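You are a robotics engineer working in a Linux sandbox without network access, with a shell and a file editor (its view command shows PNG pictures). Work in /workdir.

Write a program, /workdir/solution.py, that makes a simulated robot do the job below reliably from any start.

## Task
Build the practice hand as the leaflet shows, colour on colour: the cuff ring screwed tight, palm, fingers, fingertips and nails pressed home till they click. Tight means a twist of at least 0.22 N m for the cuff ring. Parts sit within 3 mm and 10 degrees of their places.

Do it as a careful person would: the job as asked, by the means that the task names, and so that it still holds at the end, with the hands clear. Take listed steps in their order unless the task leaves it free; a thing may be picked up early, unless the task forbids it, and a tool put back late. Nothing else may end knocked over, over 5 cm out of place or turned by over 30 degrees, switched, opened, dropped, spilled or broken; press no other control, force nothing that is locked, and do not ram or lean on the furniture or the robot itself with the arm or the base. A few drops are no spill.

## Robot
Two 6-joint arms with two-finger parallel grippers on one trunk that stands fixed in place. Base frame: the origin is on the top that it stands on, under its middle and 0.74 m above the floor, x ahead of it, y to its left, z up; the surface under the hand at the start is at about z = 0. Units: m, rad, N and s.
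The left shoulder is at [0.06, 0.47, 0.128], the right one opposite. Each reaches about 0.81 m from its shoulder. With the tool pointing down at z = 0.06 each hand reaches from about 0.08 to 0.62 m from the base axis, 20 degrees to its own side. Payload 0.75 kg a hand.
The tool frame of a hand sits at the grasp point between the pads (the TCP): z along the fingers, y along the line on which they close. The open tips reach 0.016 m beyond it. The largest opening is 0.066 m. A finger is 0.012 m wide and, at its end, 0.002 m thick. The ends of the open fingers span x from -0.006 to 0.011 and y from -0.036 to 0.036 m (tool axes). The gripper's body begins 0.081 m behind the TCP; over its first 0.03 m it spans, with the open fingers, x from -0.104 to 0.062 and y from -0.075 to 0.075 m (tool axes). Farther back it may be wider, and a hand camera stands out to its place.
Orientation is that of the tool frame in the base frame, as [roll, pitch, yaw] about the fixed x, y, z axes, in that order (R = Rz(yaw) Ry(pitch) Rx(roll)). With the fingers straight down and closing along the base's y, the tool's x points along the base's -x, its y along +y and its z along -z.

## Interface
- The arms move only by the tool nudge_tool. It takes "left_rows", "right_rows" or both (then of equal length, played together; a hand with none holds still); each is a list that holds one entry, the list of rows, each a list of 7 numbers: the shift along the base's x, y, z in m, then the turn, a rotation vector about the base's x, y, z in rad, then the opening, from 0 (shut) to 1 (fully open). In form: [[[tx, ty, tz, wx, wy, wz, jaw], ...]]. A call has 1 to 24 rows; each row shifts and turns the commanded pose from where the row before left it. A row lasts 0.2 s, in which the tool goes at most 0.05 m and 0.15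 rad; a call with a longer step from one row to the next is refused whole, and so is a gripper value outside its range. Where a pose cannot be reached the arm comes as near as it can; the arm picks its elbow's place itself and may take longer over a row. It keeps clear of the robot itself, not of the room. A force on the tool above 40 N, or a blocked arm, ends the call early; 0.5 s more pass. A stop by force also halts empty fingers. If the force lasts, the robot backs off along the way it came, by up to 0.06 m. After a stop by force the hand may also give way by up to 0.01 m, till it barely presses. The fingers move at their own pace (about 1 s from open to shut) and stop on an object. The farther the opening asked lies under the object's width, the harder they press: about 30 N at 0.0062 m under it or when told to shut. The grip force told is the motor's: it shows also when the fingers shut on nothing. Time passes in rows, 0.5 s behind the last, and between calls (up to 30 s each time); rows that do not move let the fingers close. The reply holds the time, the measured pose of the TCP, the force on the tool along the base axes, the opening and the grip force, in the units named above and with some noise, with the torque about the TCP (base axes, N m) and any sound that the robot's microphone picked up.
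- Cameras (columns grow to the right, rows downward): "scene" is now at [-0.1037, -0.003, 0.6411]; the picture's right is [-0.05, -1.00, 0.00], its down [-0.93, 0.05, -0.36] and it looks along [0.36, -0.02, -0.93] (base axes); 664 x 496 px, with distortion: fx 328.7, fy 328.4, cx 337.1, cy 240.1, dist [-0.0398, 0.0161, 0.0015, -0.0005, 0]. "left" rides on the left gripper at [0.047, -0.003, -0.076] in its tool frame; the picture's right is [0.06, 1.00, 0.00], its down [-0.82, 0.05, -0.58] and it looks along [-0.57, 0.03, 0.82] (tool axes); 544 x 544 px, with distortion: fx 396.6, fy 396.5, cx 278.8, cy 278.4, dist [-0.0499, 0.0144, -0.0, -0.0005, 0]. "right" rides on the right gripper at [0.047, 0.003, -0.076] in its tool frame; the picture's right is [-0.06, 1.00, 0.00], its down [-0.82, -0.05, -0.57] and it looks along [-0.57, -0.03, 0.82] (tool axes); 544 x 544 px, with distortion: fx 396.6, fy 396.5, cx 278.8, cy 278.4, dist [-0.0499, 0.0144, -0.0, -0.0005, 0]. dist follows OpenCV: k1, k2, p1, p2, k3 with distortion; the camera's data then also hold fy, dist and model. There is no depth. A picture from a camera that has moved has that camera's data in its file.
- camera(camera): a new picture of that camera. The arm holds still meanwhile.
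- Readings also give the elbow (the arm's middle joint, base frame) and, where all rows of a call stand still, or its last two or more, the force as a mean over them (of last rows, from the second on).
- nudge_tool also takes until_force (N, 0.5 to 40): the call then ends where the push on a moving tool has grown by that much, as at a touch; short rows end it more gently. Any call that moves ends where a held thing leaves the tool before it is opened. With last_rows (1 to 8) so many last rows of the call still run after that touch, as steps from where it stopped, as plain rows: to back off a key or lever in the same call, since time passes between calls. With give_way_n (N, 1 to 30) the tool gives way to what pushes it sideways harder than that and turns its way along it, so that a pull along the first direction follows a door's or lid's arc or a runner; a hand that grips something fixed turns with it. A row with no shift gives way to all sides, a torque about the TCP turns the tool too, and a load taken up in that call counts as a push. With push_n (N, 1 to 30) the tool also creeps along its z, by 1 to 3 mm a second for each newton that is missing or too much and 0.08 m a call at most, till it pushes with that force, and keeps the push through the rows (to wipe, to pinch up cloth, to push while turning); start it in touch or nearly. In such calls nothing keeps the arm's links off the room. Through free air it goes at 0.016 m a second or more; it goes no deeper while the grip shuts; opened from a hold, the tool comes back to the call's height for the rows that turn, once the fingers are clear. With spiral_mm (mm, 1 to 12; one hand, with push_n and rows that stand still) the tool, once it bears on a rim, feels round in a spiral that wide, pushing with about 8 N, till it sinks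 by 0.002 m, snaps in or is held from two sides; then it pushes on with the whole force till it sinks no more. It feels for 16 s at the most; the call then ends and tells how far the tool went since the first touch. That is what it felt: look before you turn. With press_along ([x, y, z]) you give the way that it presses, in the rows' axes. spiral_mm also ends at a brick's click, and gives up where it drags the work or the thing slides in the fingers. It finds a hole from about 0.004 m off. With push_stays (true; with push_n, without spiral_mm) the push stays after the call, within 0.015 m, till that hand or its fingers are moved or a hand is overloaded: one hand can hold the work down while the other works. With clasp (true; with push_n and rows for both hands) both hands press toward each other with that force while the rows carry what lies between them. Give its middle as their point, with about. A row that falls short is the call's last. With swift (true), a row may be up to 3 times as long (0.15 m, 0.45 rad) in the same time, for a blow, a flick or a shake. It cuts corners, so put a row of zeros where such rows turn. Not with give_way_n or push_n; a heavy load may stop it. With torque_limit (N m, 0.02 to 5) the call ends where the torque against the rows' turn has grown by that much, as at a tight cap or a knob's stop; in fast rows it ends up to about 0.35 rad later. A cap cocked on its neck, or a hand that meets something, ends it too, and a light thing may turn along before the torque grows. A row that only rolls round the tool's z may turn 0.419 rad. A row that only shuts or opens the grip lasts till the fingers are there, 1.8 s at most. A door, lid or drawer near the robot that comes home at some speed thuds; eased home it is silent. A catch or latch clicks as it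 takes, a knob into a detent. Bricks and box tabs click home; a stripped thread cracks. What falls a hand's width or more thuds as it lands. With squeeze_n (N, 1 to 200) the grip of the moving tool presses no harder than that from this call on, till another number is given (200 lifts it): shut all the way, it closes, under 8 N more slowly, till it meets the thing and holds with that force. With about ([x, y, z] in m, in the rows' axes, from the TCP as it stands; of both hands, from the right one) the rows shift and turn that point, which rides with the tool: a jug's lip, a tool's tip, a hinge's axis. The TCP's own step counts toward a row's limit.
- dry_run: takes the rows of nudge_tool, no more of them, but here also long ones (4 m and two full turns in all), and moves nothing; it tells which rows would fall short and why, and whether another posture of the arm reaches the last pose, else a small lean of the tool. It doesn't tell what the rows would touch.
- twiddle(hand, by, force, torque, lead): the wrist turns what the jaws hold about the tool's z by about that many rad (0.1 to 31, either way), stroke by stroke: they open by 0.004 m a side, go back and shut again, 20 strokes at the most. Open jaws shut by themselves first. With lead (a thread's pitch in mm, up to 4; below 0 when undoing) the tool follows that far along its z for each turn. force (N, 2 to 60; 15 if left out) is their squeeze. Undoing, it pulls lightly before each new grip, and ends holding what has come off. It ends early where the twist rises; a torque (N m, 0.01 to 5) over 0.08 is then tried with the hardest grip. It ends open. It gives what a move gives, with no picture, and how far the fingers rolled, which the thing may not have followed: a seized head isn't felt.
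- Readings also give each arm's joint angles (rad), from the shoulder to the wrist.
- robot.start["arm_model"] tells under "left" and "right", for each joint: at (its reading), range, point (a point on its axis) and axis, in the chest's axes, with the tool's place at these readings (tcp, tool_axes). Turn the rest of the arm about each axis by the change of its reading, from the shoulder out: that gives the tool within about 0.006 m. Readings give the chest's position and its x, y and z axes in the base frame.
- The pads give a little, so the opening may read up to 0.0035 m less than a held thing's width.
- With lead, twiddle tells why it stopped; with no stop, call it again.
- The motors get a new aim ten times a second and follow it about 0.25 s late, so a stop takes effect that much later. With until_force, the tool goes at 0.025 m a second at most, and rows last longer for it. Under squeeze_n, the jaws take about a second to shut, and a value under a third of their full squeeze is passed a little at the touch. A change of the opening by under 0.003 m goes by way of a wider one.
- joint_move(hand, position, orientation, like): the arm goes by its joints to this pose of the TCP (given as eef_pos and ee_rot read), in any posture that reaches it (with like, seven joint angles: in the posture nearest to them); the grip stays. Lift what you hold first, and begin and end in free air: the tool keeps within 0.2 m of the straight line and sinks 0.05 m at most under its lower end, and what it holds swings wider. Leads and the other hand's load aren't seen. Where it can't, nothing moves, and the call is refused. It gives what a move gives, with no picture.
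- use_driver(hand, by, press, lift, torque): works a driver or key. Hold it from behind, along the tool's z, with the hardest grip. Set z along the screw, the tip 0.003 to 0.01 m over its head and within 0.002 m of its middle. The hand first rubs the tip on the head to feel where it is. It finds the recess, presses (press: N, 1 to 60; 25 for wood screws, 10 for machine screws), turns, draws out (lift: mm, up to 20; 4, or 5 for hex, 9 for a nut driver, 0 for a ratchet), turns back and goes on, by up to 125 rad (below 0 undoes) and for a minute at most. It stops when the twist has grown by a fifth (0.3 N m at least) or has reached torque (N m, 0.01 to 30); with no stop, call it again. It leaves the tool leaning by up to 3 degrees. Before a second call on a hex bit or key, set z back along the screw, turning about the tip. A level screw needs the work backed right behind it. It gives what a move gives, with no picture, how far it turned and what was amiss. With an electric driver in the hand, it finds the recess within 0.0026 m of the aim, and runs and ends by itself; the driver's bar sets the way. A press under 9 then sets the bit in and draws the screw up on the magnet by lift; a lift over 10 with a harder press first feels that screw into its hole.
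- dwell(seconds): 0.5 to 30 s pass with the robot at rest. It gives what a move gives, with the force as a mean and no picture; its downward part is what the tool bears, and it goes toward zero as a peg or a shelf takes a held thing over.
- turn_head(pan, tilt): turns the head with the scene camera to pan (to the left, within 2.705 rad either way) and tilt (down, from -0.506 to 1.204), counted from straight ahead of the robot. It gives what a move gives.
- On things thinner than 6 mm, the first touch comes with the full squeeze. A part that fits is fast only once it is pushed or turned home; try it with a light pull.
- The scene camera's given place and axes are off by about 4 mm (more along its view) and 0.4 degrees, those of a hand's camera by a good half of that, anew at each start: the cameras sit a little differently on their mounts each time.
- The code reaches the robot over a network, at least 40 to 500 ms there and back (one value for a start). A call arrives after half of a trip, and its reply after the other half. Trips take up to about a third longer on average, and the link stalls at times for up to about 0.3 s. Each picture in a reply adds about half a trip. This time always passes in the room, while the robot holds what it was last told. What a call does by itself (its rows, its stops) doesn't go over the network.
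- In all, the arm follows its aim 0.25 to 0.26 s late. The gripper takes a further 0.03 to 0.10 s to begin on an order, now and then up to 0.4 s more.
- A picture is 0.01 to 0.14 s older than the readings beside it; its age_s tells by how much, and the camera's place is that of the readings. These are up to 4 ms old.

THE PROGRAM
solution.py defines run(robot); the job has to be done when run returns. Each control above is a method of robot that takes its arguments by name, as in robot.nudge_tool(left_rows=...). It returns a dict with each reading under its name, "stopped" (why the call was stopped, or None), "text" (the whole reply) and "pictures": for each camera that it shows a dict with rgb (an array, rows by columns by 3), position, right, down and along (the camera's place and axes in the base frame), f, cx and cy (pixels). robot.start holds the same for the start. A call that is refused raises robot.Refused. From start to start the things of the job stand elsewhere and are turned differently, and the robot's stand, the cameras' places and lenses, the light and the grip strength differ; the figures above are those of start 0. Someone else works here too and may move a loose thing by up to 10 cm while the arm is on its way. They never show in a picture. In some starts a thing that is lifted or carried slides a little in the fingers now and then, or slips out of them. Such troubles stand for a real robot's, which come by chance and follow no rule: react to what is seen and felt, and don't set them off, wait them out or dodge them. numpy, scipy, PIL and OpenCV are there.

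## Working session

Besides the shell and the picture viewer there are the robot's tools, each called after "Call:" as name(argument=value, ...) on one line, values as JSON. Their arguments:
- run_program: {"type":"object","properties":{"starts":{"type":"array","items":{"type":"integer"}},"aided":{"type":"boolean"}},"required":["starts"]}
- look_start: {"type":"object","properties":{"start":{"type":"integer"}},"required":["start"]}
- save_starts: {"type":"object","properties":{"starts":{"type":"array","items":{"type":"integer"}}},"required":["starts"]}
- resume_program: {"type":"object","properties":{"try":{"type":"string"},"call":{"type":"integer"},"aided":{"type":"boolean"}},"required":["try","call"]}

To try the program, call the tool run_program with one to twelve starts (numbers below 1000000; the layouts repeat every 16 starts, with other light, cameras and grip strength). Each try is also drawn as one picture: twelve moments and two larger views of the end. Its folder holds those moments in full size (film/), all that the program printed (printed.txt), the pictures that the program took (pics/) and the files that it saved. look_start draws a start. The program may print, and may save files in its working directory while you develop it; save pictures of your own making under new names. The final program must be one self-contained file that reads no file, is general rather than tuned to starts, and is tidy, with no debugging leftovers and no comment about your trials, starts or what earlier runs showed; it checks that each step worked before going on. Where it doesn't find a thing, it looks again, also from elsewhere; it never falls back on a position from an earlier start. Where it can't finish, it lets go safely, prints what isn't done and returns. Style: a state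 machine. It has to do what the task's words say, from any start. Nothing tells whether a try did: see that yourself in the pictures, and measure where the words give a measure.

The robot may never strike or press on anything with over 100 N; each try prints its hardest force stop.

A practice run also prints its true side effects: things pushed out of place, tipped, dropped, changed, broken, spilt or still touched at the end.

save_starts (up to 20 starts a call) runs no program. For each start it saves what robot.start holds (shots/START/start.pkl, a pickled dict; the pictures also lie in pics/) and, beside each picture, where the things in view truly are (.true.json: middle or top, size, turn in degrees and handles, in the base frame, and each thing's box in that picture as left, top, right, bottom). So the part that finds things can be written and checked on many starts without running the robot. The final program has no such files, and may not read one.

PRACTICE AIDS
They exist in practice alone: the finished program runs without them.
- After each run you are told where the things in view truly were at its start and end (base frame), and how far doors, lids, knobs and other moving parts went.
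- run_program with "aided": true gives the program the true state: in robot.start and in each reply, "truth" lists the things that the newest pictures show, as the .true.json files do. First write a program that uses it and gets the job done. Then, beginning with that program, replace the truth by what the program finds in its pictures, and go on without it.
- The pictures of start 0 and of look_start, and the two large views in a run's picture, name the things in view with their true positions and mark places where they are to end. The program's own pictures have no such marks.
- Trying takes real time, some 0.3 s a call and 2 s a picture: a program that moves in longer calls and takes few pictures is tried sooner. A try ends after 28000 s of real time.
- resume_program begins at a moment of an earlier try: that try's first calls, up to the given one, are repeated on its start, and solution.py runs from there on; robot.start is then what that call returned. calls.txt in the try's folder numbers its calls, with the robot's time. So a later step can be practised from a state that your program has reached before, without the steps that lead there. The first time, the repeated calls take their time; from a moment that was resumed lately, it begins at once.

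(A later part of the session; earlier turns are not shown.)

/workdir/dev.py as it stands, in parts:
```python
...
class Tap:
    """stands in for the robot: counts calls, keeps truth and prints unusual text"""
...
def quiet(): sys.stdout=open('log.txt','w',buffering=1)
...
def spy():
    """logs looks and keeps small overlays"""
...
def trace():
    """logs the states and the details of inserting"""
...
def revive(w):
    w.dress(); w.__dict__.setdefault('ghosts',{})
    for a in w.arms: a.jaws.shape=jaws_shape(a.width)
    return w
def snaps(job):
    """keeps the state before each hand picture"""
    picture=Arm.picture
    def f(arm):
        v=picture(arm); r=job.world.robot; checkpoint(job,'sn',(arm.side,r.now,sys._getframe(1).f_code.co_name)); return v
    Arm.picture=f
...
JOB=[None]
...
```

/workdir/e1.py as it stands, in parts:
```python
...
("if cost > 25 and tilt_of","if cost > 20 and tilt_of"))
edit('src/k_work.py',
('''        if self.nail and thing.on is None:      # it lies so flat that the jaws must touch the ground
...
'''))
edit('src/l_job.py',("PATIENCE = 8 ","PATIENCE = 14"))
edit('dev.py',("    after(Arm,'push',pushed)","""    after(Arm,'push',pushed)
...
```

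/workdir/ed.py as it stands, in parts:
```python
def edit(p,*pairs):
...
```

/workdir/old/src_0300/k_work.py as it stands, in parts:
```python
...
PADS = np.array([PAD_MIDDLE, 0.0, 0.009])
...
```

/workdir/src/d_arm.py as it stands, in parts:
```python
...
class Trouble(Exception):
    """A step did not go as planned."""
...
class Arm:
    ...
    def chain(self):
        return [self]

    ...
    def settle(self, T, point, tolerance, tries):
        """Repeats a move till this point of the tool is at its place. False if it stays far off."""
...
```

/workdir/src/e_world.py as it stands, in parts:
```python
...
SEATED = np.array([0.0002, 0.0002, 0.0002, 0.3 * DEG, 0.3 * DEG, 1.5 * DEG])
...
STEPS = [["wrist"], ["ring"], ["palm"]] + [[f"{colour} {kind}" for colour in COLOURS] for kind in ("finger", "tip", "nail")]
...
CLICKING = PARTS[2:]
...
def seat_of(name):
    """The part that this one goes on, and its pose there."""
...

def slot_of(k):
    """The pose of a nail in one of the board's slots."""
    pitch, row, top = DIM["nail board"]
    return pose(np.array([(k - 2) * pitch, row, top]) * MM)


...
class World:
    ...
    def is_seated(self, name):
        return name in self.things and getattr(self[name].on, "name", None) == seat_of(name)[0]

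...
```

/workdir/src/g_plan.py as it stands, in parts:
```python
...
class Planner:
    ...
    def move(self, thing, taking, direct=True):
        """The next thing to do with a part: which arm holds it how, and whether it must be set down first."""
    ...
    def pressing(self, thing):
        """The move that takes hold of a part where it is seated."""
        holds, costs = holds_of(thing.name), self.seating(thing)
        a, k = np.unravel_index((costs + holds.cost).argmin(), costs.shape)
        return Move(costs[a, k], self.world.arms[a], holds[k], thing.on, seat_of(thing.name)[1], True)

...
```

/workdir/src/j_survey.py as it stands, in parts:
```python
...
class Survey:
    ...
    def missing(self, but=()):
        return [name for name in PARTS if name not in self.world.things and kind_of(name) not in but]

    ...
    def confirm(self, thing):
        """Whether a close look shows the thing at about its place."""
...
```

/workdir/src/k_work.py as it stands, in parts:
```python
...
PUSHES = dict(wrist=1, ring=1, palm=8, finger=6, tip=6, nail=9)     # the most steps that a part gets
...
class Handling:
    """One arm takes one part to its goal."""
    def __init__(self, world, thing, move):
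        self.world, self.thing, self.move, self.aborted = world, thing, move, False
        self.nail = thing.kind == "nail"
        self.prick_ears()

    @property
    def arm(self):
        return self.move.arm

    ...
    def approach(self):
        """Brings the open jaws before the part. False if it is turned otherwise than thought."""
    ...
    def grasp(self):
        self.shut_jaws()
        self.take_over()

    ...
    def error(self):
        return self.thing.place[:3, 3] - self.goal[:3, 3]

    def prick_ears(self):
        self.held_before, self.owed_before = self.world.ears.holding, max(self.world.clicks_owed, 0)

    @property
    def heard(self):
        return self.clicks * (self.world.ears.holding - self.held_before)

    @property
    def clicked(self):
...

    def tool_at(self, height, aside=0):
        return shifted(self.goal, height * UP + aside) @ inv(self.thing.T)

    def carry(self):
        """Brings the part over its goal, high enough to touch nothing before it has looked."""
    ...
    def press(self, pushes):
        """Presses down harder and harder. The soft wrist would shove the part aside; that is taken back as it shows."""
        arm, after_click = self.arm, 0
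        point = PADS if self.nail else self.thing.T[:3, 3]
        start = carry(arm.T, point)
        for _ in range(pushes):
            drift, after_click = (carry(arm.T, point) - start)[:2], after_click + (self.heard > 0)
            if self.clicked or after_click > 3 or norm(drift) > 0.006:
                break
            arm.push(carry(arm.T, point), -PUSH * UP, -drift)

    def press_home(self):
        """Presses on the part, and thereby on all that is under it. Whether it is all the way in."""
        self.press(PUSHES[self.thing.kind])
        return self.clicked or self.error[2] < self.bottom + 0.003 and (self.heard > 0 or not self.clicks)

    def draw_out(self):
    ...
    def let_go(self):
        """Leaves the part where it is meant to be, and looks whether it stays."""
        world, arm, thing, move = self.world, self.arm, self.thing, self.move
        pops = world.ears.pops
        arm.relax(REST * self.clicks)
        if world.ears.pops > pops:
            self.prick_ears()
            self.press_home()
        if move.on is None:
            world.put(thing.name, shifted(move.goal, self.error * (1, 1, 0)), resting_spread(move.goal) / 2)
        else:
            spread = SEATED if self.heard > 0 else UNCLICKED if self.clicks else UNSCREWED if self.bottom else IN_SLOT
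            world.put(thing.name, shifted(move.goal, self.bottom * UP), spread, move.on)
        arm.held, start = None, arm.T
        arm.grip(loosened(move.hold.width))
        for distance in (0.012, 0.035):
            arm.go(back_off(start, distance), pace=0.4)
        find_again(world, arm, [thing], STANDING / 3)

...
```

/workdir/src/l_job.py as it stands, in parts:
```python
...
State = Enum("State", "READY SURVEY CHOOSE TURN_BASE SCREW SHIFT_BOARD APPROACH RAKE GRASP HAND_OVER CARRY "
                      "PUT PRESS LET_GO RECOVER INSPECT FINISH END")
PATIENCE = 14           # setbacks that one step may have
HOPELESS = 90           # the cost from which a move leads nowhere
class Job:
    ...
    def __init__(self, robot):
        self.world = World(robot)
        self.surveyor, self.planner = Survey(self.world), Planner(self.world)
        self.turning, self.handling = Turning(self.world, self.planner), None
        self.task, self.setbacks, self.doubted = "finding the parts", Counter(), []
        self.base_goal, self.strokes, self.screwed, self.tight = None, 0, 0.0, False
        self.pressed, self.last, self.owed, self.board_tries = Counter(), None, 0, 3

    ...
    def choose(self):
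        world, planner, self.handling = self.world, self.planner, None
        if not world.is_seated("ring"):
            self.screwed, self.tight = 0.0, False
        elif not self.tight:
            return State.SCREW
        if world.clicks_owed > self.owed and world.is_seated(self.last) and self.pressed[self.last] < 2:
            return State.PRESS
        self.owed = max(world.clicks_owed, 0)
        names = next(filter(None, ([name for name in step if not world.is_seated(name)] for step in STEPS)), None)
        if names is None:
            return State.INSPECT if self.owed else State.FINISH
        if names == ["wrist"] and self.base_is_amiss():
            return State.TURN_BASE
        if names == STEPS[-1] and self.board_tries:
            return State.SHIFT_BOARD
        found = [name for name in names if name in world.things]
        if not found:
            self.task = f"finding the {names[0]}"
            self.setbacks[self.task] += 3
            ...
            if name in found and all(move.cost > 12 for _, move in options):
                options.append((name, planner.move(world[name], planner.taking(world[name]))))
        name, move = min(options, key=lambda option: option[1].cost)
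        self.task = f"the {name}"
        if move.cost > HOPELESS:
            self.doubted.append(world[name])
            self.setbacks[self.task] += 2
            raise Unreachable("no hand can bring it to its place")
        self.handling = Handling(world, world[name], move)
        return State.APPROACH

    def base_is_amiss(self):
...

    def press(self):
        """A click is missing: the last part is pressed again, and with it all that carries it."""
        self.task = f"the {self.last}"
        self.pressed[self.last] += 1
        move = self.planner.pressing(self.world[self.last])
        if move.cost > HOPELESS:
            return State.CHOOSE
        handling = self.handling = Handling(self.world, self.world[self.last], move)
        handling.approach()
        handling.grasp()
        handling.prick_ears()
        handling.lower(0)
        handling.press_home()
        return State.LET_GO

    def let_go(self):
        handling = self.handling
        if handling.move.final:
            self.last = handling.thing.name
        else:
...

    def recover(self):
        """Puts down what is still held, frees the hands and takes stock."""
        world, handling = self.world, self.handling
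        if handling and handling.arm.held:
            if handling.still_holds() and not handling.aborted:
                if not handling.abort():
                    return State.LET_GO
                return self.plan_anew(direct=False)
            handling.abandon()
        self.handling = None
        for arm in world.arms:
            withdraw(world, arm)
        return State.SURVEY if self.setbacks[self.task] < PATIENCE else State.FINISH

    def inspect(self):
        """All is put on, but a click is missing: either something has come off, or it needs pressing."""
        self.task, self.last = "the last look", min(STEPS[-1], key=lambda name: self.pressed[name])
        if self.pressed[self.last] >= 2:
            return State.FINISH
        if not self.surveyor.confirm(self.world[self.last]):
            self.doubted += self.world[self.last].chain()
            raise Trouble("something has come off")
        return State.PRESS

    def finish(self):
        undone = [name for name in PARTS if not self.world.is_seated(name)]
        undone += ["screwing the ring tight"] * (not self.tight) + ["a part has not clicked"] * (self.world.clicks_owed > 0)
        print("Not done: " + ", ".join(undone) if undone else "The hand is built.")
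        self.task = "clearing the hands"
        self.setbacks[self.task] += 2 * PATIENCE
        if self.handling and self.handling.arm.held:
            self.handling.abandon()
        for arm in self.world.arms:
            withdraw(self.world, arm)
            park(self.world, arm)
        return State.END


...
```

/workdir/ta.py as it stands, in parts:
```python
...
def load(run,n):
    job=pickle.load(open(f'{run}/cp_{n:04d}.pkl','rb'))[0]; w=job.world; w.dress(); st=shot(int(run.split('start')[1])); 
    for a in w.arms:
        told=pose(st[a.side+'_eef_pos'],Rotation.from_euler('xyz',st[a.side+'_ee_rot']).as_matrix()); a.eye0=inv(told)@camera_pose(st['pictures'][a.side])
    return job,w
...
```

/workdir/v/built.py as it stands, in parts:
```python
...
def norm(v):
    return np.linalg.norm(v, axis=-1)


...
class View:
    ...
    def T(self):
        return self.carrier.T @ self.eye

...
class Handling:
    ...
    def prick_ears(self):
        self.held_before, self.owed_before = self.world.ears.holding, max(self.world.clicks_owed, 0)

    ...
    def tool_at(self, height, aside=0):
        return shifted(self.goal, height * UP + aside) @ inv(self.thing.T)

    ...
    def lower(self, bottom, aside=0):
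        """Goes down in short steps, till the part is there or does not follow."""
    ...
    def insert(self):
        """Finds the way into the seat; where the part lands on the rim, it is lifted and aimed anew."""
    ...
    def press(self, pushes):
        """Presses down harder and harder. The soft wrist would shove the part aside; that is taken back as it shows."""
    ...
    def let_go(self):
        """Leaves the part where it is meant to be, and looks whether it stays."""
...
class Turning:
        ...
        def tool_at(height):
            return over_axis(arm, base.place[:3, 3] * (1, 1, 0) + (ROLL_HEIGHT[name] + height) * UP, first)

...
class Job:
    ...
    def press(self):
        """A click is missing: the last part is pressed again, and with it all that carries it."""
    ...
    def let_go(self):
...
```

View /workdir/v/m.png

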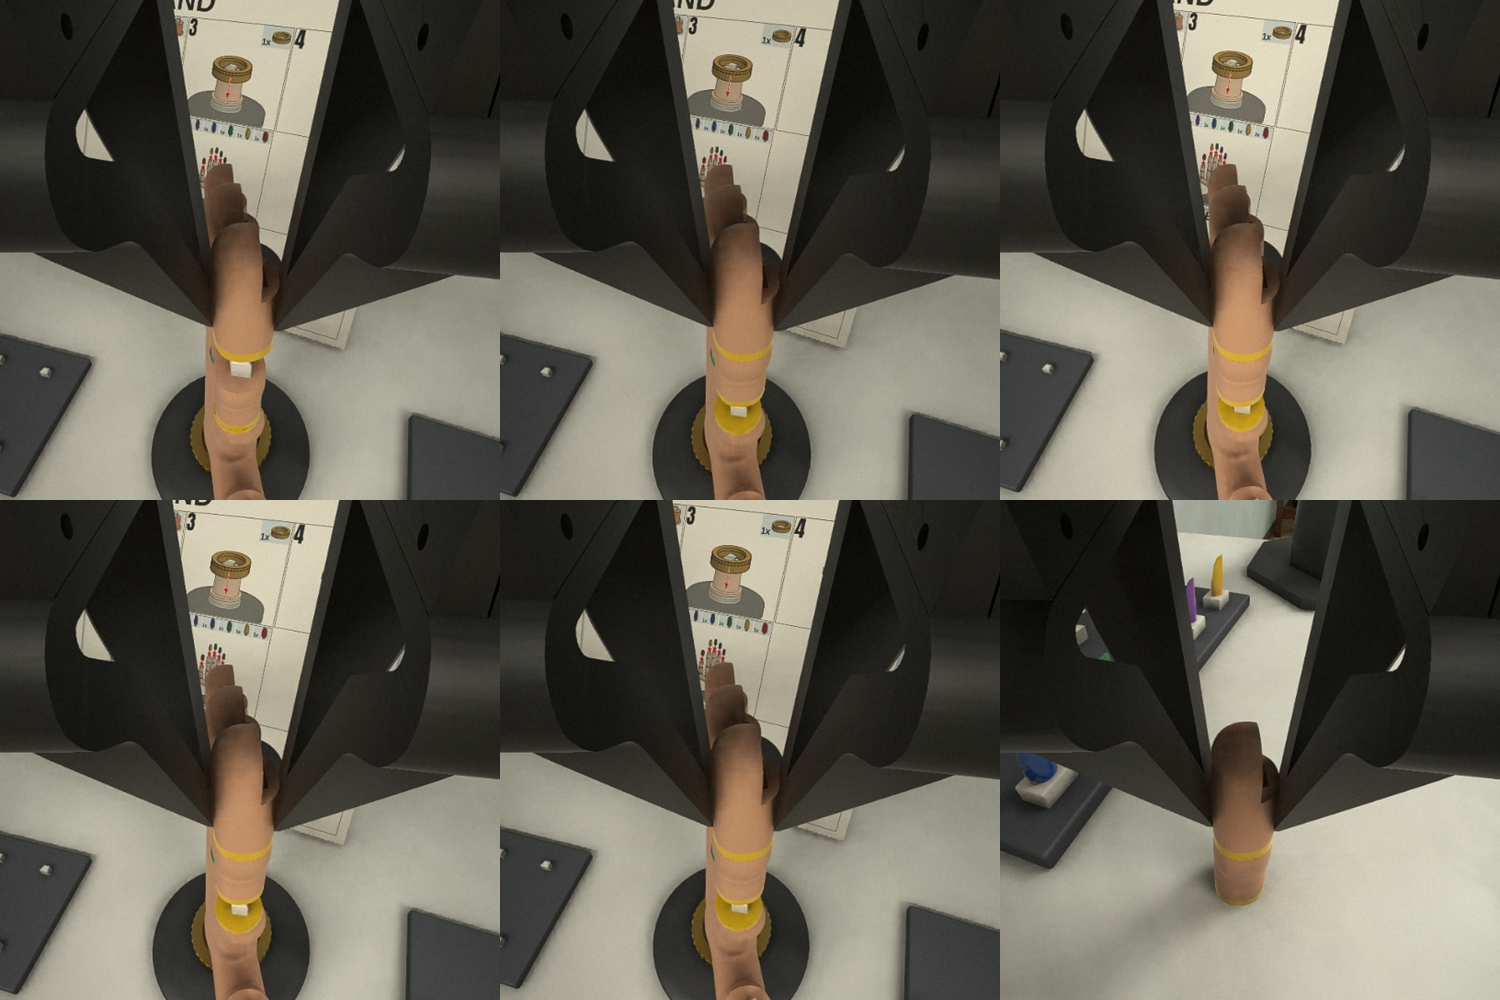

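```bash
cd /workdir && sed -n 1,282p src/g_plan.py
```

```text
# ---------------------------------------------------------------- choosing holds, order and places

ENTRY = dict(wrist=0.012, ring=0.056, palm=0.013, finger=0.009, tip=0.009, nail=0.0064)  # length of the way in
HOVER = 0.011           # the height over the way in from which a part is aimed
PAD_MIDDLE = 0.0024
EYE = (0.047, 0.0, -0.076)      # about where a hand's camera sits in the tool's frame
BEARINGS = np.arange(36) * 10 * DEG
ROLL_HEIGHT = dict(base=0.0315, ring=0.0385)     # of the grasp point while the hand turns these

THIN = 0.003            # a nail between its flat sides
HANDOVER = 3.0          # what it costs to pass a nail from hand to hand
RAKING = 9.0            # and to draw it over the table

Hold = namedtuple("Hold", "pose width gape")
Move = namedtuple("Move", "cost arm hold on goal final")     # the goal is on that thing, that hand or the table
NO_MOVE = Move(np.inf, *[None] * 5)


def kind_of(name):
    return name.rpartition(" ")[2]


def relay_cost(name):
    """What it costs to set a part down and take it anew; a nail has to find a narrow slot for that."""
    return 7.0 if kind_of(name) == "nail" else 4.0


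def earlier_than(name):
    return PARTS[:PARTS.index(next(step for step in STEPS if name in step)[0])]


def leaning(bearing, lean):
    """The tool pointing down, then leant toward the bearing; the camera is below it for a lean above 0."""
    return rot_z(bearing) @ rot_y(-lean) @ DOWN


def hold_at(point, turn, depth):
    return pose(np.asarray(point) - turn @ (PAD_MIDDLE, 0, depth), turn)


def back_off(T, distance):
    """Away from the work: half up, half back along the fingers."""
    way = UP - T[..., :3, 2]
    return shifted(T, distance * way / norm(way)[..., None])


def grips_of(name):
    """Rows of: grip point, width, depth in the jaws (all mm), bearings allowed, and {lean: cost}.
    The steep holds are for parts that lie; the square ones only for dragging those or for handing them over."""
    kind, flat, edge, round_ = kind_of(name), (0, 18), (9, 27), range(36)
    upright = {-15: 1.2, 0: 0.4, 12: 0.05, 24: 0, 35: 0.3, 45: 0.9}
    steep, square = {-68: 2.0, -60: 2.2, 50: 2.0, 55: 1.8, 60: 1.8, 66: 2.2}, {-90: 3.0, 78: 3.0, 90: 3.0, 105: 3.3}
    if kind == "wrist":
        return [((0, 0, 27), 33, 6, flat, {0: 0.1, 12: 0, 24: 0.2, 35: 0.6, **steep, **square}),
                ((0, 0, 27), 40, 6, (7, 8, 9, 10, 11, 25, 26, 27, 28, 29), {12: 2.5, **steep, **square})]
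    if kind == "ring":
        return [((0, 0, 9), 57.6, 9.5, round_, {0: 0, 15: 1, 30: 1.5})]
    if kind == "palm":
        return [((2, 0, 78), 24, 6, flat, {-15: 0.8, 0: 0, 12: 0.05, 24: 0.3, 35: 0.8}),
                ((-9, -2, 103), 56.4, 11, edge, {**steep, 74: 2.4}),
                ((0.5, 0, 4), 43, 11, edge, {90: 3.0, 105: 3.0})]
    if kind == "board":
        return [((*DIM["palm peg"][:2], 17.5), DIM["palm peg"][4], 11, flat, {0: 0.1, 12: 0, 24: 0.3})]
    size = DIM[name]
    if kind == "finger":
        return [((0, 0, 18), 2 * size[0], 8, round_, upright),
                ((0.9 * size[2], 0, size[3] - 7), 2 * size[1], 11, round_, {**steep, **square})]
    if kind == "tip":
        return [((0, 0, 17), 2 * size[1], 8, round_, upright),
                ((0, 0, size[2] - 4), 2 * size[1], 11, round_, {**steep, **square})]
    slim = {-32: 7.5, -24: 7, -12: 6, 0: 3, 8: 0.5, 16: 0, 24: 0, 32: 0.3, 40: 1.2}
    return [((0, 1.5 - size[1], 26.5), THIN / MM, 8, flat, slim),
            ((0, -1.6, 8), size[0], 17, edge, {-102: 9, -90: 4.3, -78: 9, 78: 9, 90: 4, 102: 9})]


class Holds:
    """The ways to hold a part: the tool's poses in the part's frame."""

    def __init__(self, name):
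        rows = [(point, width, depth, bearings, lean, cost)
                for point, width, depth, bearings, leans in grips_of(name) for lean, cost in leans.items()]
        self.all_round = np.array([hold_at(np.array(point) * MM, leaning(BEARINGS, lean * DEG), depth * MM)
                                   for point, _, depth, _, lean, _ in rows])
        self.row, self.bearing = np.array([(r, b) for r, row in enumerate(rows) for b in row[3]]).T
        self.poses = self.all_round[self.row, self.bearing]
        self.row_width = np.array([row[1] for row in rows]) * MM
        self.width = self.row_width[self.row]
        self.lean, self.cost = np.array([row[4:] for row in rows], float)[self.row].T
        if kind_of(name) == "finger":       # jaws that close along a finger's bend tilt it
            self.cost = self.cost + 0.6 * np.abs(DIM[name][2] * np.sin(BEARINGS[self.bearing]))
        self.poor_view = np.select([np.abs(self.lean) > 75, self.lean >= 50, self.lean < -50], [np.inf, 4, 1.5], 0)

    def __getitem__(self, k):
        return Hold(self.poses[k], self.width[k], gape(self.width[k]))


holds_of = lru_cache(None)(Holds)


def gape(width):
    return np.minimum(width + 0.015, OPENING)


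def loosened(width):
    return np.minimum(width + 0.008, OPENING)


def way_to_take(T):
    return [T, back_off(T, 0.025), back_off(T, 0.055), shifted(T, 0.03 * UP)]


def way_to_seat(T, kind):
    above = shifted(T, (ENTRY[kind] + HOVER) * UP)
    return [T, above, back_off(above, 0.02), back_off(T, 0.035)]


@lru_cache(None)
def goal_of(name):
    """A part's place in the base's frame."""
    if name == "base":
        return np.eye(4)
    parent, T = seat_of(name)
    return goal_of(parent) @ T


@lru_cache(None)
def crowding(name, other):
    """The room that each hold on a part leaves to another part of the hand, on the way to its seat."""
    holds = holds_of(name)
    if other == seat_of(name)[0] and kind_of(name) == "nail":
        return np.full(len(holds.poses), PLENTY)
    blocks = Obstacles(blocks_of(shape_of(other), goal_of(other)))
    return np.min([blocks.hand_room(T, [holds.width, loosened(holds.width)])
                   for T in way_to_seat(goal_of(name) @ holds.poses, kind_of(name))[::3]], 0)


@lru_cache(None)
def hiding(name, other):
    """What it costs each hold on a part that another part of the hand hides it while it is aimed."""
    target = goal_of(name)[:3, 3] + HOVER * UP
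    eyes = carry(shifted(goal_of(name) @ holds_of(name).poses, (ENTRY[kind_of(name)] + HOVER) * UP), [EYE])[:, 0]
    sights = np.linspace(target, eyes, 20, axis=1)[:, 1:]
    blocks = Obstacles(blocks_of(shape_of(other), goal_of(other)))
    return 2.5 * (blocks.room(sights, 0.001) < 0) * (other != seat_of(name)[0])


def over_axis(arm, point, roll=0.0):
    """The tool pointing down with the last joint's axis through this point."""
    turn = leaning(heading(point - arm.shoulder) - roll, 0)
    return pose(point + turn @ (arm.flange[:3, 3] * (1, 1, 0)), turn)


class Planner:
    """Costs are arrays over arms and holds; an infinite one rules a way out."""

    def __init__(self, world):
        self.world, self.failures = world, []

    def space(self, arm, gone, more=()):
        return Space(self.world, arm, [thing for thing in self.world.things.values() if thing.name in gone], more)

    def grudge(self, name, arm):
        """What speaks against each hold on the part, because one like it has failed."""
        poses = holds_of(name).poses
        return sum(2.5 * np.exp(-((poses - move.hold.pose)[:, :3, :3] ** 2).sum((1, 2)) / 0.3)
                   for failed, move in self.failures if failed == name and move.arm is arm)

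    def pegs(self, thing):
        """For a lying nail the jaws go deeper than its hold says; as much taller are the pegs on the boards."""
        boards = [board for board in self.world.things.values() if board.kind == "board"]
        return [(shifted(T, 0.005 * UP), half + 0.002, radius) for board in boards
                for T, half, radius in blocks_of(board.shape, board.place)[1:] if thing.kind == "nail" and thing.on is None]

    def taking(self, thing, gone=(), more=()):
        holds, costs = holds_of(thing.name), []
        T = thing.place @ holds.poses
        downward = T[:, 2, 2] < -np.cos(50 * DEG) if tilt_of(thing.place) > 1 else np.ones(len(T), bool)
        for arm in self.world.arms:
            cost, width = np.full(len(T), np.inf), holds.width[downward]
            space = self.space(arm, [thing.name, *gone], [*more, *self.pegs(thing)])
            cost[downward] = space.strain(way_to_take(T[downward]), [width, gape(width)])
            costs.append(cost + holds.cost + self.grudge(thing.name, arm))
        return np.array(costs)

    @staticmethod
    def reaching(name, base, spaces, wanted):
        """The cost of bringing a part to its seat, with the wanted holds."""
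        holds = holds_of(name)
        wanted = wanted & np.isfinite(holds.poor_view)
        costs, width = np.full((2, len(wanted)), np.inf), holds.width[wanted]
        way = way_to_seat(base @ goal_of(name) @ holds.poses[wanted], kind_of(name))
        for cost, space in zip(costs, spaces):
            cost[wanted] = space.strain(way, [width, loosened(width)]) if wanted.any() else np.inf
        return costs + holds.poor_view

    @staticmethod
    def any_spin(name, costs):
        """The ring may go on turned any way: for each hold, the cheapest one that differs only by a spin."""
        holds, best = holds_of(name), np.indices(costs.shape)[1]
        for row in np.unique(holds.row) if name == "ring" else ():
            alike = np.flatnonzero(holds.row == row)
            best[:, alike] = alike[costs[:, alike].argmin(1), None]
        return np.take_along_axis(costs, best, 1), best

    def seating(self, thing):
        parent = seat_of(thing.name)[0]
        spaces = [self.space(arm, [thing.name] + [parent] * (thing.kind == "nail")) for arm in self.world.arms]
        hidden = np.max([hiding(thing.name, other) for other in [parent, *filter(self.world.is_seated, PARTS)]
                         if other != thing.name], 0)
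        return hidden + self.reaching(thing.name, self.world["base"].place, spaces, crowding(thing.name, parent) > TIGHTEST)

    def rolling(self, name, base):
        """The arm that can turn the base or the ring farthest at one go, and the ends of its stroke."""
        strokes = [(arm, self.space(arm, ["base", "wrist", "ring"]).free_roll(
            over_axis(arm, base[:3, 3] * (1, 1, 0) + ROLL_HEIGHT[name] * UP))) for arm in self.world.arms]

        def merit(arm, ends):
            return np.ptp(ends[:, 5]) + min(leeway(ends.mean(0)), 0.3) - 0.3 * is_parked(arm)

        return max(((arm, ends) for arm, ends in strokes if ends is not None), default=None, key=lambda s: merit(*s))

    def stances(self, thing):
        """Places to stand a part, and the turns that it may have at each."""
        if thing.kind != "nail":
            return self.free_spots(thing, norm(thing.shape.points[:, :2]).max()), np.ones(36, bool)
        nails = [t.place[:3, 3] for t in self.world.things.values() if t.kind == "nail" and t is not thing]
        slots = [self.world["nail board"].place @ slot_of(k) for k in range(5)]
        return [T for T in slots if all(norm(nail - T[:3, 3]) > 0.03 for nail in nails)], np.arange(36) % 18 == 0

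    def free_spots(self, thing, radius):
        world = self.world
        others = [t for t in world.things.values() if t is not thing]
        grid = np.array([(x, y, 0.012) for x in np.arange(0.05, 0.46, 0.015) for y in np.arange(-0.36, 0.37, 0.015)])
        grid = grid[[cv2.pointPolygonTest(world.table, (x, y), True) > 0.01 for x, y, _ in grid]]
        blocks = furniture(world)[1:] + world.strangers + [b for t in others for b in blocks_of(t.shape, t.place)]
        room = Obstacles(blocks).room(grid[:, None], radius, 0.05)
        spots, merit = [], np.where(room > 0.012, room - 0.03 * np.abs(grid[:, 1]), -1)
        while merit.max() > -1 and len(spots) < 20:
            spots.append(grid[merit.argmax()] * (1, 1, 0))
            merit[norm(grid - spots[-1]) < 0.06] = -1
        return [pose(spot) for spot in spots]

    def standing(self, thing, spots, turns):
        """The cost of holding the part at each stance, over arms, holds, spots and turns."""
        holds = holds_of(thing.name)
        around = (holds.bearing[:, None] + np.arange(36)) % 36
        wanted = np.zeros(holds.all_round.shape[:2], bool)
        usable = np.isfinite(holds.poor_view)
        wanted[holds.row[usable, None], around[usable][:, turns]] = True
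        T = np.array(spots)[:, None] @ holds.all_round[wanted]
        width = holds.row_width[np.nonzero(wanted)[0]]
        costs = np.full((2, len(spots)) + wanted.shape, np.inf)
        for cost, arm in zip(costs, self.world.arms):
            space = self.space(arm, [thing.name] + ["nail board"] * (thing.kind == "nail"))
            cost[:, wanted] = space.strain(way_to_take(T)[::2], [gape(width)])
        return np.where(turns, costs[:, :, holds.row[:, None], around], np.inf).transpose(0, 2, 1, 3)

    def holding(self, thing):
        """In place of the cost of taking a part: the hold that it is in, which costs nothing."""
        costs = np.full((2, len(holds_of(thing.name).poses)), np.inf)
        unlike = ((holds_of(thing.name).poses - inv(thing.T))[:, :3] * (1, 1, 1, 10)) ** 2
        costs[self.world.arms.index(thing.on), unlike.sum((1, 2)).argmin()] = 0
        return costs

    def lying(self, thing, spots, onward):
        """The part laid down at each spot in every direction, what each arm and hold pays for being there,
        and what it costs to go on from there."""
        holds, turns = holds_of(thing.name), rot_z(BEARINGS[::3]) @ thing.place[:3, :3]
        heights = np.array([ground_under(self.world, spot) for spot in spots]) - (thing.shape.points @ turns[0, 2]).min()
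        lies = pose((spots[:, None] - turns @ thing.shape.middle) * (1, 1, 0) + heights[:, None, None] * UP, turns)
        downward = np.flatnonzero((thing.place @ holds.poses)[:, 2, 2] < -np.cos(50 * DEG))
        costs = np.full(lies.shape[:2] + onward.shape, np.inf)
        for a, arm in enumerate(self.world.arms):
            costs[..., a, downward] = self.space(arm, [thing.name], self.pegs(thing)).strain(
                way_to_take(lies[:, :, None] @ holds.poses[downward])[::2], [gape(holds.width[downward])])
        return lies, costs, (costs + holds.cost + onward).min((2, 3))

    def dragging(self, thing, taking, onward):
        """A lying part that no hand can stand up where it is, is first laid down somewhere better."""
        spots = self.free_spots(thing, norm(thing.shape.high - thing.shape.middle))[:20 if thing.kind == "nail" else 8]
        if not spots:
            return NO_MOVE
```

```bash
cd /workdir && sed -n 336,470p src/g_plan.py; cat ex_drop.py | head -40
```

```text
    def move(self, thing, taking, direct=True):
        """The next thing to do with a part: which arm holds it how, and whether it must be set down first."""
        world, holds, price = self.world, holds_of(thing.name), relay_cost(thing.name)
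        seating, alike = self.any_spin(thing.name, self.seating(thing))
        onward, relay = seating, np.full(seating.shape + (1, 1), np.inf)
        if not direct or (taking + seating).min() > price + taking.min() + seating.min():
            spots, turns = self.stances(thing)
            standing = self.standing(thing, spots, turns) if spots else relay
            for _ in range(2):
                relay = price + standing + np.minimum((standing + (holds.cost + onward)[..., None, None]).min((0, 1)), 100)
                onward = np.minimum(seating, relay.min((2, 3)))
        if not direct:
            onward, seating = relay.min((2, 3)), seating + np.inf
        passed_to, taken = np.isinf(holds.poor_view) & (direct and thing.kind == "nail"), (holds.cost + onward)[::-1]
        onward = np.where(passed_to, HANDOVER + taken.min(1)[:, None], onward)
        a, k = np.unravel_index((taking + onward).argmin(), taking.shape)
        cost, arm = taking[a, k] + onward[a, k], world.arms[a]
        if cost > 20 and tilt_of(thing.place) > 1:
            rake = self.raking(thing, onward) if thing.kind == "nail" and thing.on is None else NO_MOVE
            detour = min(self.dragging(thing, taking, onward), rake, key=lambda move: move.cost)
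            if detour.cost < cost:
                return detour
        if passed_to[k]:
            return Move(cost, arm, holds[k], world.arms[1 - a], inv(holds.poses[taken[a].argmin()]), False)
        if onward[a, k] == seating[a, k]:
            parent, T = seat_of(thing.name)
            return Move(cost, arm, holds[k], world[parent], T @ holds.poses[alike[a, k]] @ inv(holds.poses[k]), True)
        spot, turn = np.unravel_index(relay[a, k].argmin(), relay.shape[2:])
        T = spots[spot] @ pose(turn=rot_z(BEARINGS[turn]))
        on = world["nail board"] if thing.kind == "nail" else None
        return Move(cost, arm, holds[k], on, T if on is None else inv(on.place) @ T, False)

    def meeting(self, thing, move):
        """The tool's pose at which a held part is offered to the other hand."""
        giver, taker, hold = move.arm, move.on, inv(move.goal)
        across = heading(taker.shoulder - giver.shoulder)
        bearing, lean, roll = (DEG * a.ravel() for a in np.meshgrid((-30, 0, 30), (30, 45, 60), np.arange(0, 360, 20)))
        points = np.stack(np.meshgrid((0.16, 0.24, 0.32, 0.4), (-0.08, 0, 0.08), (0.1, 0.17, 0.24, 0.32)), -1)
        offers = pose(points.reshape(-1, 1, 3), leaning(across + bearing, lean) @ rot_z(roll)).reshape(-1, 4, 4)
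        offers = offers[(offers @ thing.T @ hold)[:, :3, 2] @ level(across) < -0.4]
        costs = 4 * offers[:, 2, 3]
        for arm, way in ((giver, [offers, offers @ pose(-0.08 * UP)]),
                         (taker, [offers @ thing.T @ back_off(hold, distance) for distance in (0, 0.1)])):
            unusual = norm(np.nan_to_num(arm.joints_at(way[0]) - PARKED)[:, 3:5])
            costs += self.space(arm, [thing.name]).strain(way, [OPENING]) + unusual
        if np.isinf(costs.min()):
            raise Unreachable("the hands have no room to meet")
        return offers[costs.argmin()]

    def shedding(self, thing, move):
        """The last resort for a held part: the upright hand leaves it on a free spot, just as it hangs in the jaws."""
        turns = leaning(BEARINGS, 0) @ thing.T[:3, :3]
        low = (thing.shape.points @ turns[0, 2]).min()
        goals = pose(np.reshape(self.free_spots(thing, 0.03), (-1, 1, 4, 4))[..., :3, 3] - low * UP, turns)
        costs = self.space(move.arm, [thing.name]).strain(way_to_take(shifted(goals @ inv(thing.T), 0.01 * UP)), [OPENING])
        costs += 0.2 * np.arange(len(goals))[:, None]
        if np.isinf(costs).all():
            raise Unreachable("there is no place for it")
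        return move._replace(on=None, goal=goals.reshape(-1, 4, 4)[costs.argmin()], final=False)

    def pressing(self, thing):
        """The move that takes hold of a part where it is seated."""
        holds, costs = holds_of(thing.name), self.seating(thing)
        a, k = np.unravel_index((costs + holds.cost).argmin(), costs.shape)
        return Move(costs[a, k], self.world.arms[a], holds[k], thing.on, seat_of(thing.name)[1], True)

    def fetching(self, name, base=None):
        """The cost of getting a part into each hold, with a rough price for going by way of the table.
        With the base's pose, the hand as it is built by then stands in the way."""
        if name not in self.world.things:
            return np.tile(holds_of(name).cost, (2, 1))
        built = [] if base is None else [block for part in earlier_than(name)
                                         for block in blocks_of(shape_of(part), base @ goal_of(part))]
        taking = self.taking(self.world[name], earlier_than(name), built)
        detour = np.minimum(taking.min(1), 8) + relay_cost(name) + 1
        detour = detour[:, None] + 30 * np.isinf(taking).all(1)[:, None] if kind_of(name) == "nail" else detour.min()
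        return np.minimum(taking, detour + holds_of(name).cost)

    def order(self, names, base, fetching):
        """The cost and the order of one step's parts, found by taking the hand apart again."""
        step = next(step for step in STEPS if names[0] in step)
        there = ["base"] + earlier_than(names[0]) + [name for name in step if name not in names]
        spaces = [self.space(arm, PARTS + ["base"]) for arm in self.world.arms]

        def bother(name, before):
            others = there + [other for other in before if other != name]
            return (pinch(np.min([crowding(name, other) for other in others], 0))
                    + np.max([hiding(name, other) for other in others], 0))

        ways = {name: fetching[name] + self.any_spin(name, self.reaching(name, base, spaces, bother(name, []) < np.inf))[0]
                for name in names}

        def cost(name, before):
            return min((ways[name] + bother(name, before)).min(), 100)

        left, order, total = list(names), [], 0.0
        while left:
            last = min(left, key=lambda name: cost(name, left) - cost(name, []))
            total += cost(last, left)
            left.remove(last)
            order.insert(0, last)
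        return total, order

    def place_for_base(self):
        """How the base should be turned for all that is to come; it is shifted only where turning does not do."""
        world, now = self.world, self.world["base"].place
        fetching, turns = {name: self.fetching(name) for name in PARTS}, wrap(np.arange(24) * 15 * DEG)

        def cost(base):
            stroke = self.rolling("ring", base)
            fetching.update({name: self.fetching(name, base) for name in STEPS[-1]})
            return ((100 if stroke is None else 6 / np.ptp(stroke[1][:, 5]))
                    + sum(self.order(step, base, fetching)[0] for step in STEPS))

        def best_at(spot):
            poses = pose(spot, rot_z(turns) @ now[:3, :3])
            costs = np.array([cost(base) for base in poses])
            brink = np.clip(np.maximum(np.roll(costs, 1), np.roll(costs, -1)) - costs, 0, 15)
            costs += 0.3 * brink + 0.7 * (turns != 0) + np.abs(turns) / 4
            return costs.min(), poses[costs.argmin()]

        least, best = best_at(now[:3, 3])
        if least < 60:
            return best
        blocks = furniture(world)[1:] + world.strangers + [
            b for t in world.things.values() if t.name != "base" for b in blocks_of(t.shape, t.place)]
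        spots = world.base_home + 0.036 * np.array([level(a) for a in np.arange(8) * 45 * DEG])
        room = Obstacles(blocks).room(np.linspace(now[:3, 3], spots, 4, axis=1)[:, 1:] + 0.008 * UP, DIM["base"][0] * MM)
        spot = min([now[:3, 3], *spots[room > 0.01]], key=lambda spot: cost(pose(spot, best[:3, :3])))
        return min((least, best), best_at(spot), key=lambda option: option[0])[1]
import dev
from dev import *
def go(robot,resume,drops,calls=600,seed=0,**k):
    """lets the named parts fall once on their way"""
    rng=np.random.default_rng(seed); carry0=Job.carry; left=list(drops)
    def carry_(job):
        h=job.handling; a=h.arm
        if h.thing.name in left:
            left.remove(h.thing.name)
            goal=a.joints_at(h.tool_at(0.05)); path=Space(job.world,a,load=a.held,at_once=True).route(a.q,goal,a.width)
            Q=np.concatenate([np.linspace(x,y,12) for x,y in zip([a.q]+path,path)]); d=np.cumsum(np.r_[0,sweep(Q[1:],Q[:-1])])
            q=Q[np.searchsorted(d,d[-1]*rng.uniform(.25,.8))]
            travel(job.world,a,q); print('DROP at',a.T[:3,3]); a.grip(0.02); a.grip(0)
        return carry0(job)
    Job.carry=carry_
    dev.drive(robot,resume=resume,calls=calls,**k)
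```

```bash
cd /workdir && cat > ex_pop.py <<'E'
import dev,traceback
from dev import *
def restore_sn(robot,run,n):
    job,n,truth,side,now,who=pickle.load(open(f'/workdir/runs/{run}/sn_{n:04d}.pkl','rb')); w=job.world; r=Tap(robot); r.n=n; r.truth=truth
    for x in [w,w.head]+w.arms: x.robot=r
    revive(w); return job
def go(robot):
    quiet(); spy(); trace(); job=restore_sn(robot,'046_start1021',584); JOB[0]=job; w=job.world; h=job.handling; arm=h.arm; snaps(job)
    try:
        h.aim(STANDING/30); arm.go(h.tool_at(h.entry+.006),pace=.3); h.prick_ears()
        arm.settle(h.tool_at(h.entry+.0025),h.thing.T[:3,3],.0007,5); h.lower(0); h.press(4)
        h.let_go(); print('owed',w.clicks_owed)
        job.last='yellow finger'; job.press(); job.let_go(); print('owed',w.clicks_owed)
    except Exception: traceback.print_exc(file=sys.stdout)
E
cat > solution.py <<'E'
import sys; sys.path.insert(0,'/workdir')
import ex_pop
def run(robot): ex_pop.go(robot)
E
```

```text
(no output)
```

Call:
resume_program(try="046_start1021", call=584, aided=true)

```text
start 1021: the program ran to its end; ended at 969 s after 36 calls; force stops 0; side effects: none; picture: runs/047_start1021/film.png
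truly, at the start (base frame, m): practice hand base middle [0.224, 0.016, 0.019], turned 167.0 degrees; wrist piece middle [0.269, 0.457, 0.025], turned -34.0 degrees; cuff ring middle [-0.007, -0.17, 0.008], turned 152.0 degrees; palm piece middle [0.25, -0.321, 0.065], turned -169.0 degrees; red-banded finger middle [0.145, 0.13, 0.019], turned 134.0 degrees; red-banded fingertip middle [0.18, 0.247, 0.028], turned -180.0 degrees; red nail tip middle [0.173, -0.242, 0.03], turned -95.0 degrees; yellow-banded finger middle [0.186, 0.368, 0.035], turned 95.0 degrees; yellow-banded fingertip middle [0.001, 0.327, 0.02], turned 51.0 degrees; yellow nail tip middle [0.164, -0.338, 0.03], turned -95.0 degrees; green-banded finger middle [0.212, 0.303, 0.037], turned -73.0 degrees; green-banded fingertip middle [-0.006, 0.259, 0.022], turned -28.0 degrees; green nail tip middle [0.178, -0.195, 0.03], turned -95.0 degrees; blue-banded finger middle [0.065, 0.088, 0.026], turned -31.0 degrees; blue-banded fingertip middle [0.069, 0.037, 0.021], turned 76.0 degrees; blue nail tip middle [0.182, -0.147, 0.03], turned -95.0 degrees
truly, at the end (base frame, m): practice hand base middle [0.22, 0.012, 0.019], turned 21.0 degrees; wrist piece middle [0.22, 0.012, 0.05], turned 20.0 degrees; cuff ring middle [0.22, 0.012, 0.026], turned -27.0 degrees; palm piece middle [0.205, 0.007, 0.117], turned 20.0 degrees; red-banded finger middle [0.156, -0.012, 0.131], turned 20.0 degrees; red-banded fingertip middle [0.18, 0.247, 0.028], turned -180.0 degrees; red nail tip middle [0.173, -0.242, 0.03], turned -95.0 degrees; yellow-banded finger middle [0.186, -0.001, 0.183], turned 20.0 degrees; yellow-banded fingertip middle [0.184, -0.002, 0.219], turned 20.0 degrees; yellow nail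 tip middle [0.164, -0.338, 0.03], turned -95.0 degrees; green-banded finger middle [0.21, 0.008, 0.189], turned 19.0 degrees; green-banded fingertip middle [0.209, 0.008, 0.229], turned 19.0 degrees; green nail tip middle [0.178, -0.195, 0.03], turned -95.0 degrees; blue-banded finger middle [0.233, 0.017, 0.184], turned 20.0 degrees; blue-banded fingertip middle [0.234, 0.017, 0.221], turned 20.0 degrees; blue nail tip middle [0.182, -0.147, 0.03], turned -95.0 degrees
```

```bash
cd /workdir; python3 lg.py '047*' -v | cut -c1-190
```

```text
  look 585 l ok |yellow tip m0.70 n119 d[0,0,0,0,0,0]
  look 585 l FAIL |yellow tip m0.72 n117 d[0,0,0,0,0,0] |yellow finger m0.16 n117 d[0,0,0,0,0,0]
  look 585 l FAIL |yellow tip m0.71 n119 d[0,0,0,0,0,0] |green finger m0.06 n5 d[0,0,0,0,0,0]
  look 585 l ok |yellow tip m0.71 n120 d[0,0,0,0,0,0] |green tip m0.59 n64 d[-0.1,0.2,-0.1,0.1,0,-0.1]
    settle 586 [0.1,-0.2,1.6]
    lower 590 off [0,-0.1,0,-0.1,0.1,0.2] F [0,-5,3] w16.1
    push 591 off [-0.2,0.2,-0.1,-0.2,0.2,0] F [0,-2,2] w16.1 lag [0.1,0.2,0.7,-0.2,-0.2,0.2]
    push 592 off [-0.2,0.6,-0.3,-0.1,0.4,0.1] F [1,-5,9] w16.1 lag [0,0.5,0.8,-0.4,-0.2,0.3]
    push 593 off [-0.3,0.5,-0.5,-0.2,0.6,-0.1] F [1,-4,11] w16.1 lag [-0.1,0.9,0.7,-0.7,-0.1,0]
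    push 594 off [-0.1,0.7,-0.4,-0.2,0.7,0] F [0,3,6] w16.1 lag [-0.2,1.2,0.9,-0.9,-0.2,0]
    press 594 off [-0.1,0.7,-0.4,-0.2,0.7,0] F [0,3,6] w16.1
  look 599 l ok |yellow tip m0.68 n168 d[-0.3,0.6,0,0.3,0.1,0]
    let_go TRUE yellow tip [-1,1,0,-1] tilt 0
owed 1
#599 PRESS the yellow tip
  look 603 r ok |yellow finger m0.64 n84 d[-1.9,-0.8,-0.4,-0.1,0,-0.2]
  look 603 r ok |yellow finger m0.64 n85 d[0,0,0,0,0,0]
  look 605 r ok |yellow finger m0.68 n113 d[0,0,0,0,0,0.4]
    settle 608 [-0.2,0.4,1.4]
   [609 nudge_tool] heard: snap
    grip 609 w16.6 f33
    lower 609 off [0.1,0,0,-0.1,0,0] F [0,1,4] w16.6
    push 610 off [-0.1,-0.2,0.1,-0.1,0,0] F [2,-2,6] w16.6 lag [0.3,0.6,0.3,0.4,0.3,0.2]
    push 611 off [-0.2,-0.3,0,0.1,0,0] F [3,3,9] w16.6 lag [0.3,1.1,0.2,0.8,0.6,0.2]
    push 612 off [0.1,-0.2,0.1,0.1,-0.1,-0.1] F [2,-2,7] w16.6 lag [0.3,1.3,0.5,1.3,0.6,0]
    push 613 off [-0.1,-0.2,0.1,0.2,0.2,-0.2] F [2,-2,9] w16.6 lag [0.5,1.5,0.8,1.3,0.5,0.1]
    push 614 off [-0.1,-0.2,0,0.5,0.6,-0.3] F [2,1,14] w16.6 lag [0.7,1.8,1,1.2,0.6,0.2]
    push 615 off [-0.2,-0.2,0,0.6,0.8,-0.4] F [3,3,17] w16.6 lag [0.8,2,1.2,1.4,0.6,0.2]
    press 615 off [-0.2,-0.2,0,0.6,0.8,-0.4] F [3,3,17] w16.6
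#615 LET_GO the yellow finger
  look 620 r ok |yellow finger m0.78 n105 d[-0.4,0,-0.7,0.5,-1,0.3]
    let_go TRUE yellow finger [-1,0,0,-1] tilt 0
owed 0
```

```bash
cd /workdir; cat > /tmp/e.py <<'E'
import sys; sys.path.insert(0,'/workdir')
from ed import edit
edit('src/k_work.py',
("""        self.nail = thing.kind == "nail"
        self.prick_ears()
""","""        self.nail, self.clicks_before = thing.kind == "nail", world.ears.clicks
        self.prick_ears()
"""),
(("    def prick_ears(self):","    def tool_at(self, height, aside=0):"),'''    def prick_ears(self):
        self.held_before = self.world.ears.holding

    @property
    def clicked(self):
        return self.clicks and self.world.ears.holding > self.held_before

'''),
("""        arm, after_click = self.arm, 0
        point = PADS if self.nail else self.thing.T[:3, 3]
        start = carry(arm.T, point)
        for _ in range(pushes):
            drift, after_click = (carry(arm.T, point) - start)[:2], after_click + (self.heard > 0)
            if self.clicked or after_click > 3 or norm(drift) > 0.006:
""","""        arm, point = self.arm, PADS if self.nail else self.thing.T[:3, 3]
        start = carry(arm.T, point)
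        for _ in range(pushes):
            drift = (carry(arm.T, point) - start)[:2]
            if self.clicked or norm(drift) > 0.006:
"""),
('''        """Presses on the part, and thereby on all that is under it. Whether it is all the way in."""
        self.press(PUSHES[self.thing.kind])
        return self.clicked or self.error[2] < self.bottom + 0.003 and (self.heard > 0 or not self.clicks)
''','''        """Whether the part goes all the way in. If it stays silent after a click and a pop, it is fast,
        and what came loose is the part under it: lifting would take that along."""
        self.press(PUSHES[self.thing.kind])
        no_click_due = not self.clicks or self.world.ears.clicks > self.clicks_before
        return self.clicked or self.error[2] < self.bottom + 0.003 and no_click_due
'''),
("spread = SEATED if self.heard > 0 else","spread = SEATED if self.clicked else"),
)
edit('src/e_world.py',
('''def slot_of(k):''','''def with_bearers(name):
    """The part and those under it, as far as they click."""
    return [name] + with_bearers(seat_of(name)[0]) if name in CLICKING else []


def slot_of(k):'''))
edit('src/l_job.py',
("self.pressed, self.last, self.owed, self.board_tries = Counter(), None, 0, 3","self.suspects, self.owed, self.inspections, self.board_tries = [], 0, 2, 3"),
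("""        if world.clicks_owed > self.owed and world.is_seated(self.last) and self.pressed[self.last] < 2:
            return State.PRESS
""","""        self.suspects = list(filter(world.is_seated, self.suspects))
        if world.clicks_owed > self.owed and self.suspects:
            return State.PRESS
"""),
("            return State.INSPECT if self.owed else State.FINISH","            return State.INSPECT if self.owed and self.inspections else State.FINISH"),
("""        self.handling = Handling(world, world[name], move)
        return State.APPROACH
""","""        self.handling, self.suspects = Handling(world, world[name], move), 2 * with_bearers(name)
        return State.APPROACH
"""),
(("    def press(self):","    def recover(self):"),'''    def press(self):
        """A click is missing. A part clicks only while it is held itself, so the suspects are pressed in turn."""
        thing = self.world[self.suspects.pop(0)]
        self.task, move = f"the {thing.name}", self.planner.pressing(thing)
        if move.cost > HOPELESS:
            return State.CHOOSE
        handling = self.handling = Handling(self.world, thing, move)
        handling.approach()
        handling.grasp()
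        handling.lower(0)
        handling.press_home()
        return State.LET_GO

    def let_go(self):
        self.setbacks[self.task] += not self.handling.move.final
        self.handling.let_go()
        return State.CHOOSE if self.setbacks[self.task] < PATIENCE else State.FINISH

'''),
(("    def inspect(self):","    def finish(self):"),'''    def inspect(self):
        """All is put on, but a click is missing: either something has come off, or it needs pressing."""
        self.task, self.inspections = "the last look", self.inspections - 1
        for name in STEPS[-1]:
            if not self.surveyor.confirm(self.world[name]):
                self.doubted += self.world[name].chain()
                raise Trouble("something has come off")
        self.suspects, self.owed = CLICKING[::-1], 0
        return State.CHOOSE

'''))
E
python3 /tmp/e.py; python3 build.py; grep -n "heard\|\.last\b\|pressed" src/*.py dev.py; for s in 1019 1022 1009 1010 1011 1020; do echo == $s; python3 lg.py 046_start$s -b | grep -B4 -A7 -E "^the " | cut -c1-200; done
```

```text
undefined set()
unused {None, '__getitem__', 'ready', 'recover', 'turn_base', 'finish', 'inspect', 'choose', 'shift_board', 'survey'}
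set only set()
attrs? set()
3329 lines; long: 0
src/d_arm.py:131:        for heard in re.findall(r"heard: (.*)", reply["text"]):
src/d_arm.py:132:            self.clicks += len(re.findall(r"\b(snap|click)", heard))
src/d_arm.py:133:            self.pops += len(re.findall(r"\bpop", heard))
src/e_world.py:136:        """How many of the parts that have been put on are not clicked home, by what was heard."""
src/e_world.py:140:        """Whether the thing is part of the hand and nothing of that has been heard to come loose."""
src/l_job.py:169:        """A click is missing. A part clicks only while it is held itself, so the suspects are pressed in turn."""
== 1019
== 1022
  RESPIN 523 yellow tip [  -0.21    0.03    0.27 -179.54   -2.72    1.35]
#523 APPROACH the yellow tip l 10.2 L60 b260 ->(0.05,0.17)
    let_go TRUE yellow tip [68,252,-198,-123] tilt 0
#546 APPROACH the yellow tip r 1 L24 b0
the yellow tip: the yellow tip is not where it was
#552 RECOVER the yellow tip
  RESPIN 561 yellow tip [ -0.56   0.01   0.12   0.18  -0.04 178.91]
#561 APPROACH the yellow tip l 4.5 L24 b180
    let_go TRUE yellow tip [-2,0,1,1] tilt 0
#592 APPROACH the red tip l 2.5 L35 b300
    let_go TRUE red tip [-1,-1,1,-1] tilt 0
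#622 SHIFT_BOARD the red tip
== 1009
== 1010
== 1011
== 1020
#77 TURN_BASE finding the parts
#97 APPROACH the wrist r 1.2 L24 b0
    let_go TRUE wrist [0,0,0,0] tilt 0
#139 APPROACH the ring r 6.2 L0 b20
the ring: the ring is not where it was
#176 RECOVER the ring
  SLID 180 ring [3.9,-0.2,-2.6,1.4,26.4,-1]
    let_go TRUE ring [63,243,-19,-135] tilt 0
#190 APPROACH the ring r 5.5 L0 b220
    let_go TRUE ring [0,0,4,70] tilt 0
#226 SCREW the ring
#248 SCREW the ring
--
#296 APPROACH the palm r 5.6 L-68 b90
  SLID 310 palm [11.6,2.1,27,-1.2,16.4,-0.7]
    lift False in hand [12,2.1,28.3,-1.1,17,-0.8] w55.4
   [311 nudge_tool] stopped in row 6 (right hand): the held thing left the tool; RESET
the palm: the right arm was stopped: stopped in row 6 (right hand): the held thing left the tool
#311 RECOVER the palm
#325 APPROACH the palm r 7.8 L-68 b90
    let_go TRUE palm [0,1,0,0] tilt 0
#353 APPROACH the purple finger r 1.6 L24 b180
    let_go no truth
#380 APPROACH the blue finger r 1.1 L12 b0
    let_go TRUE blue finger [0,0,0,0] tilt 0
```

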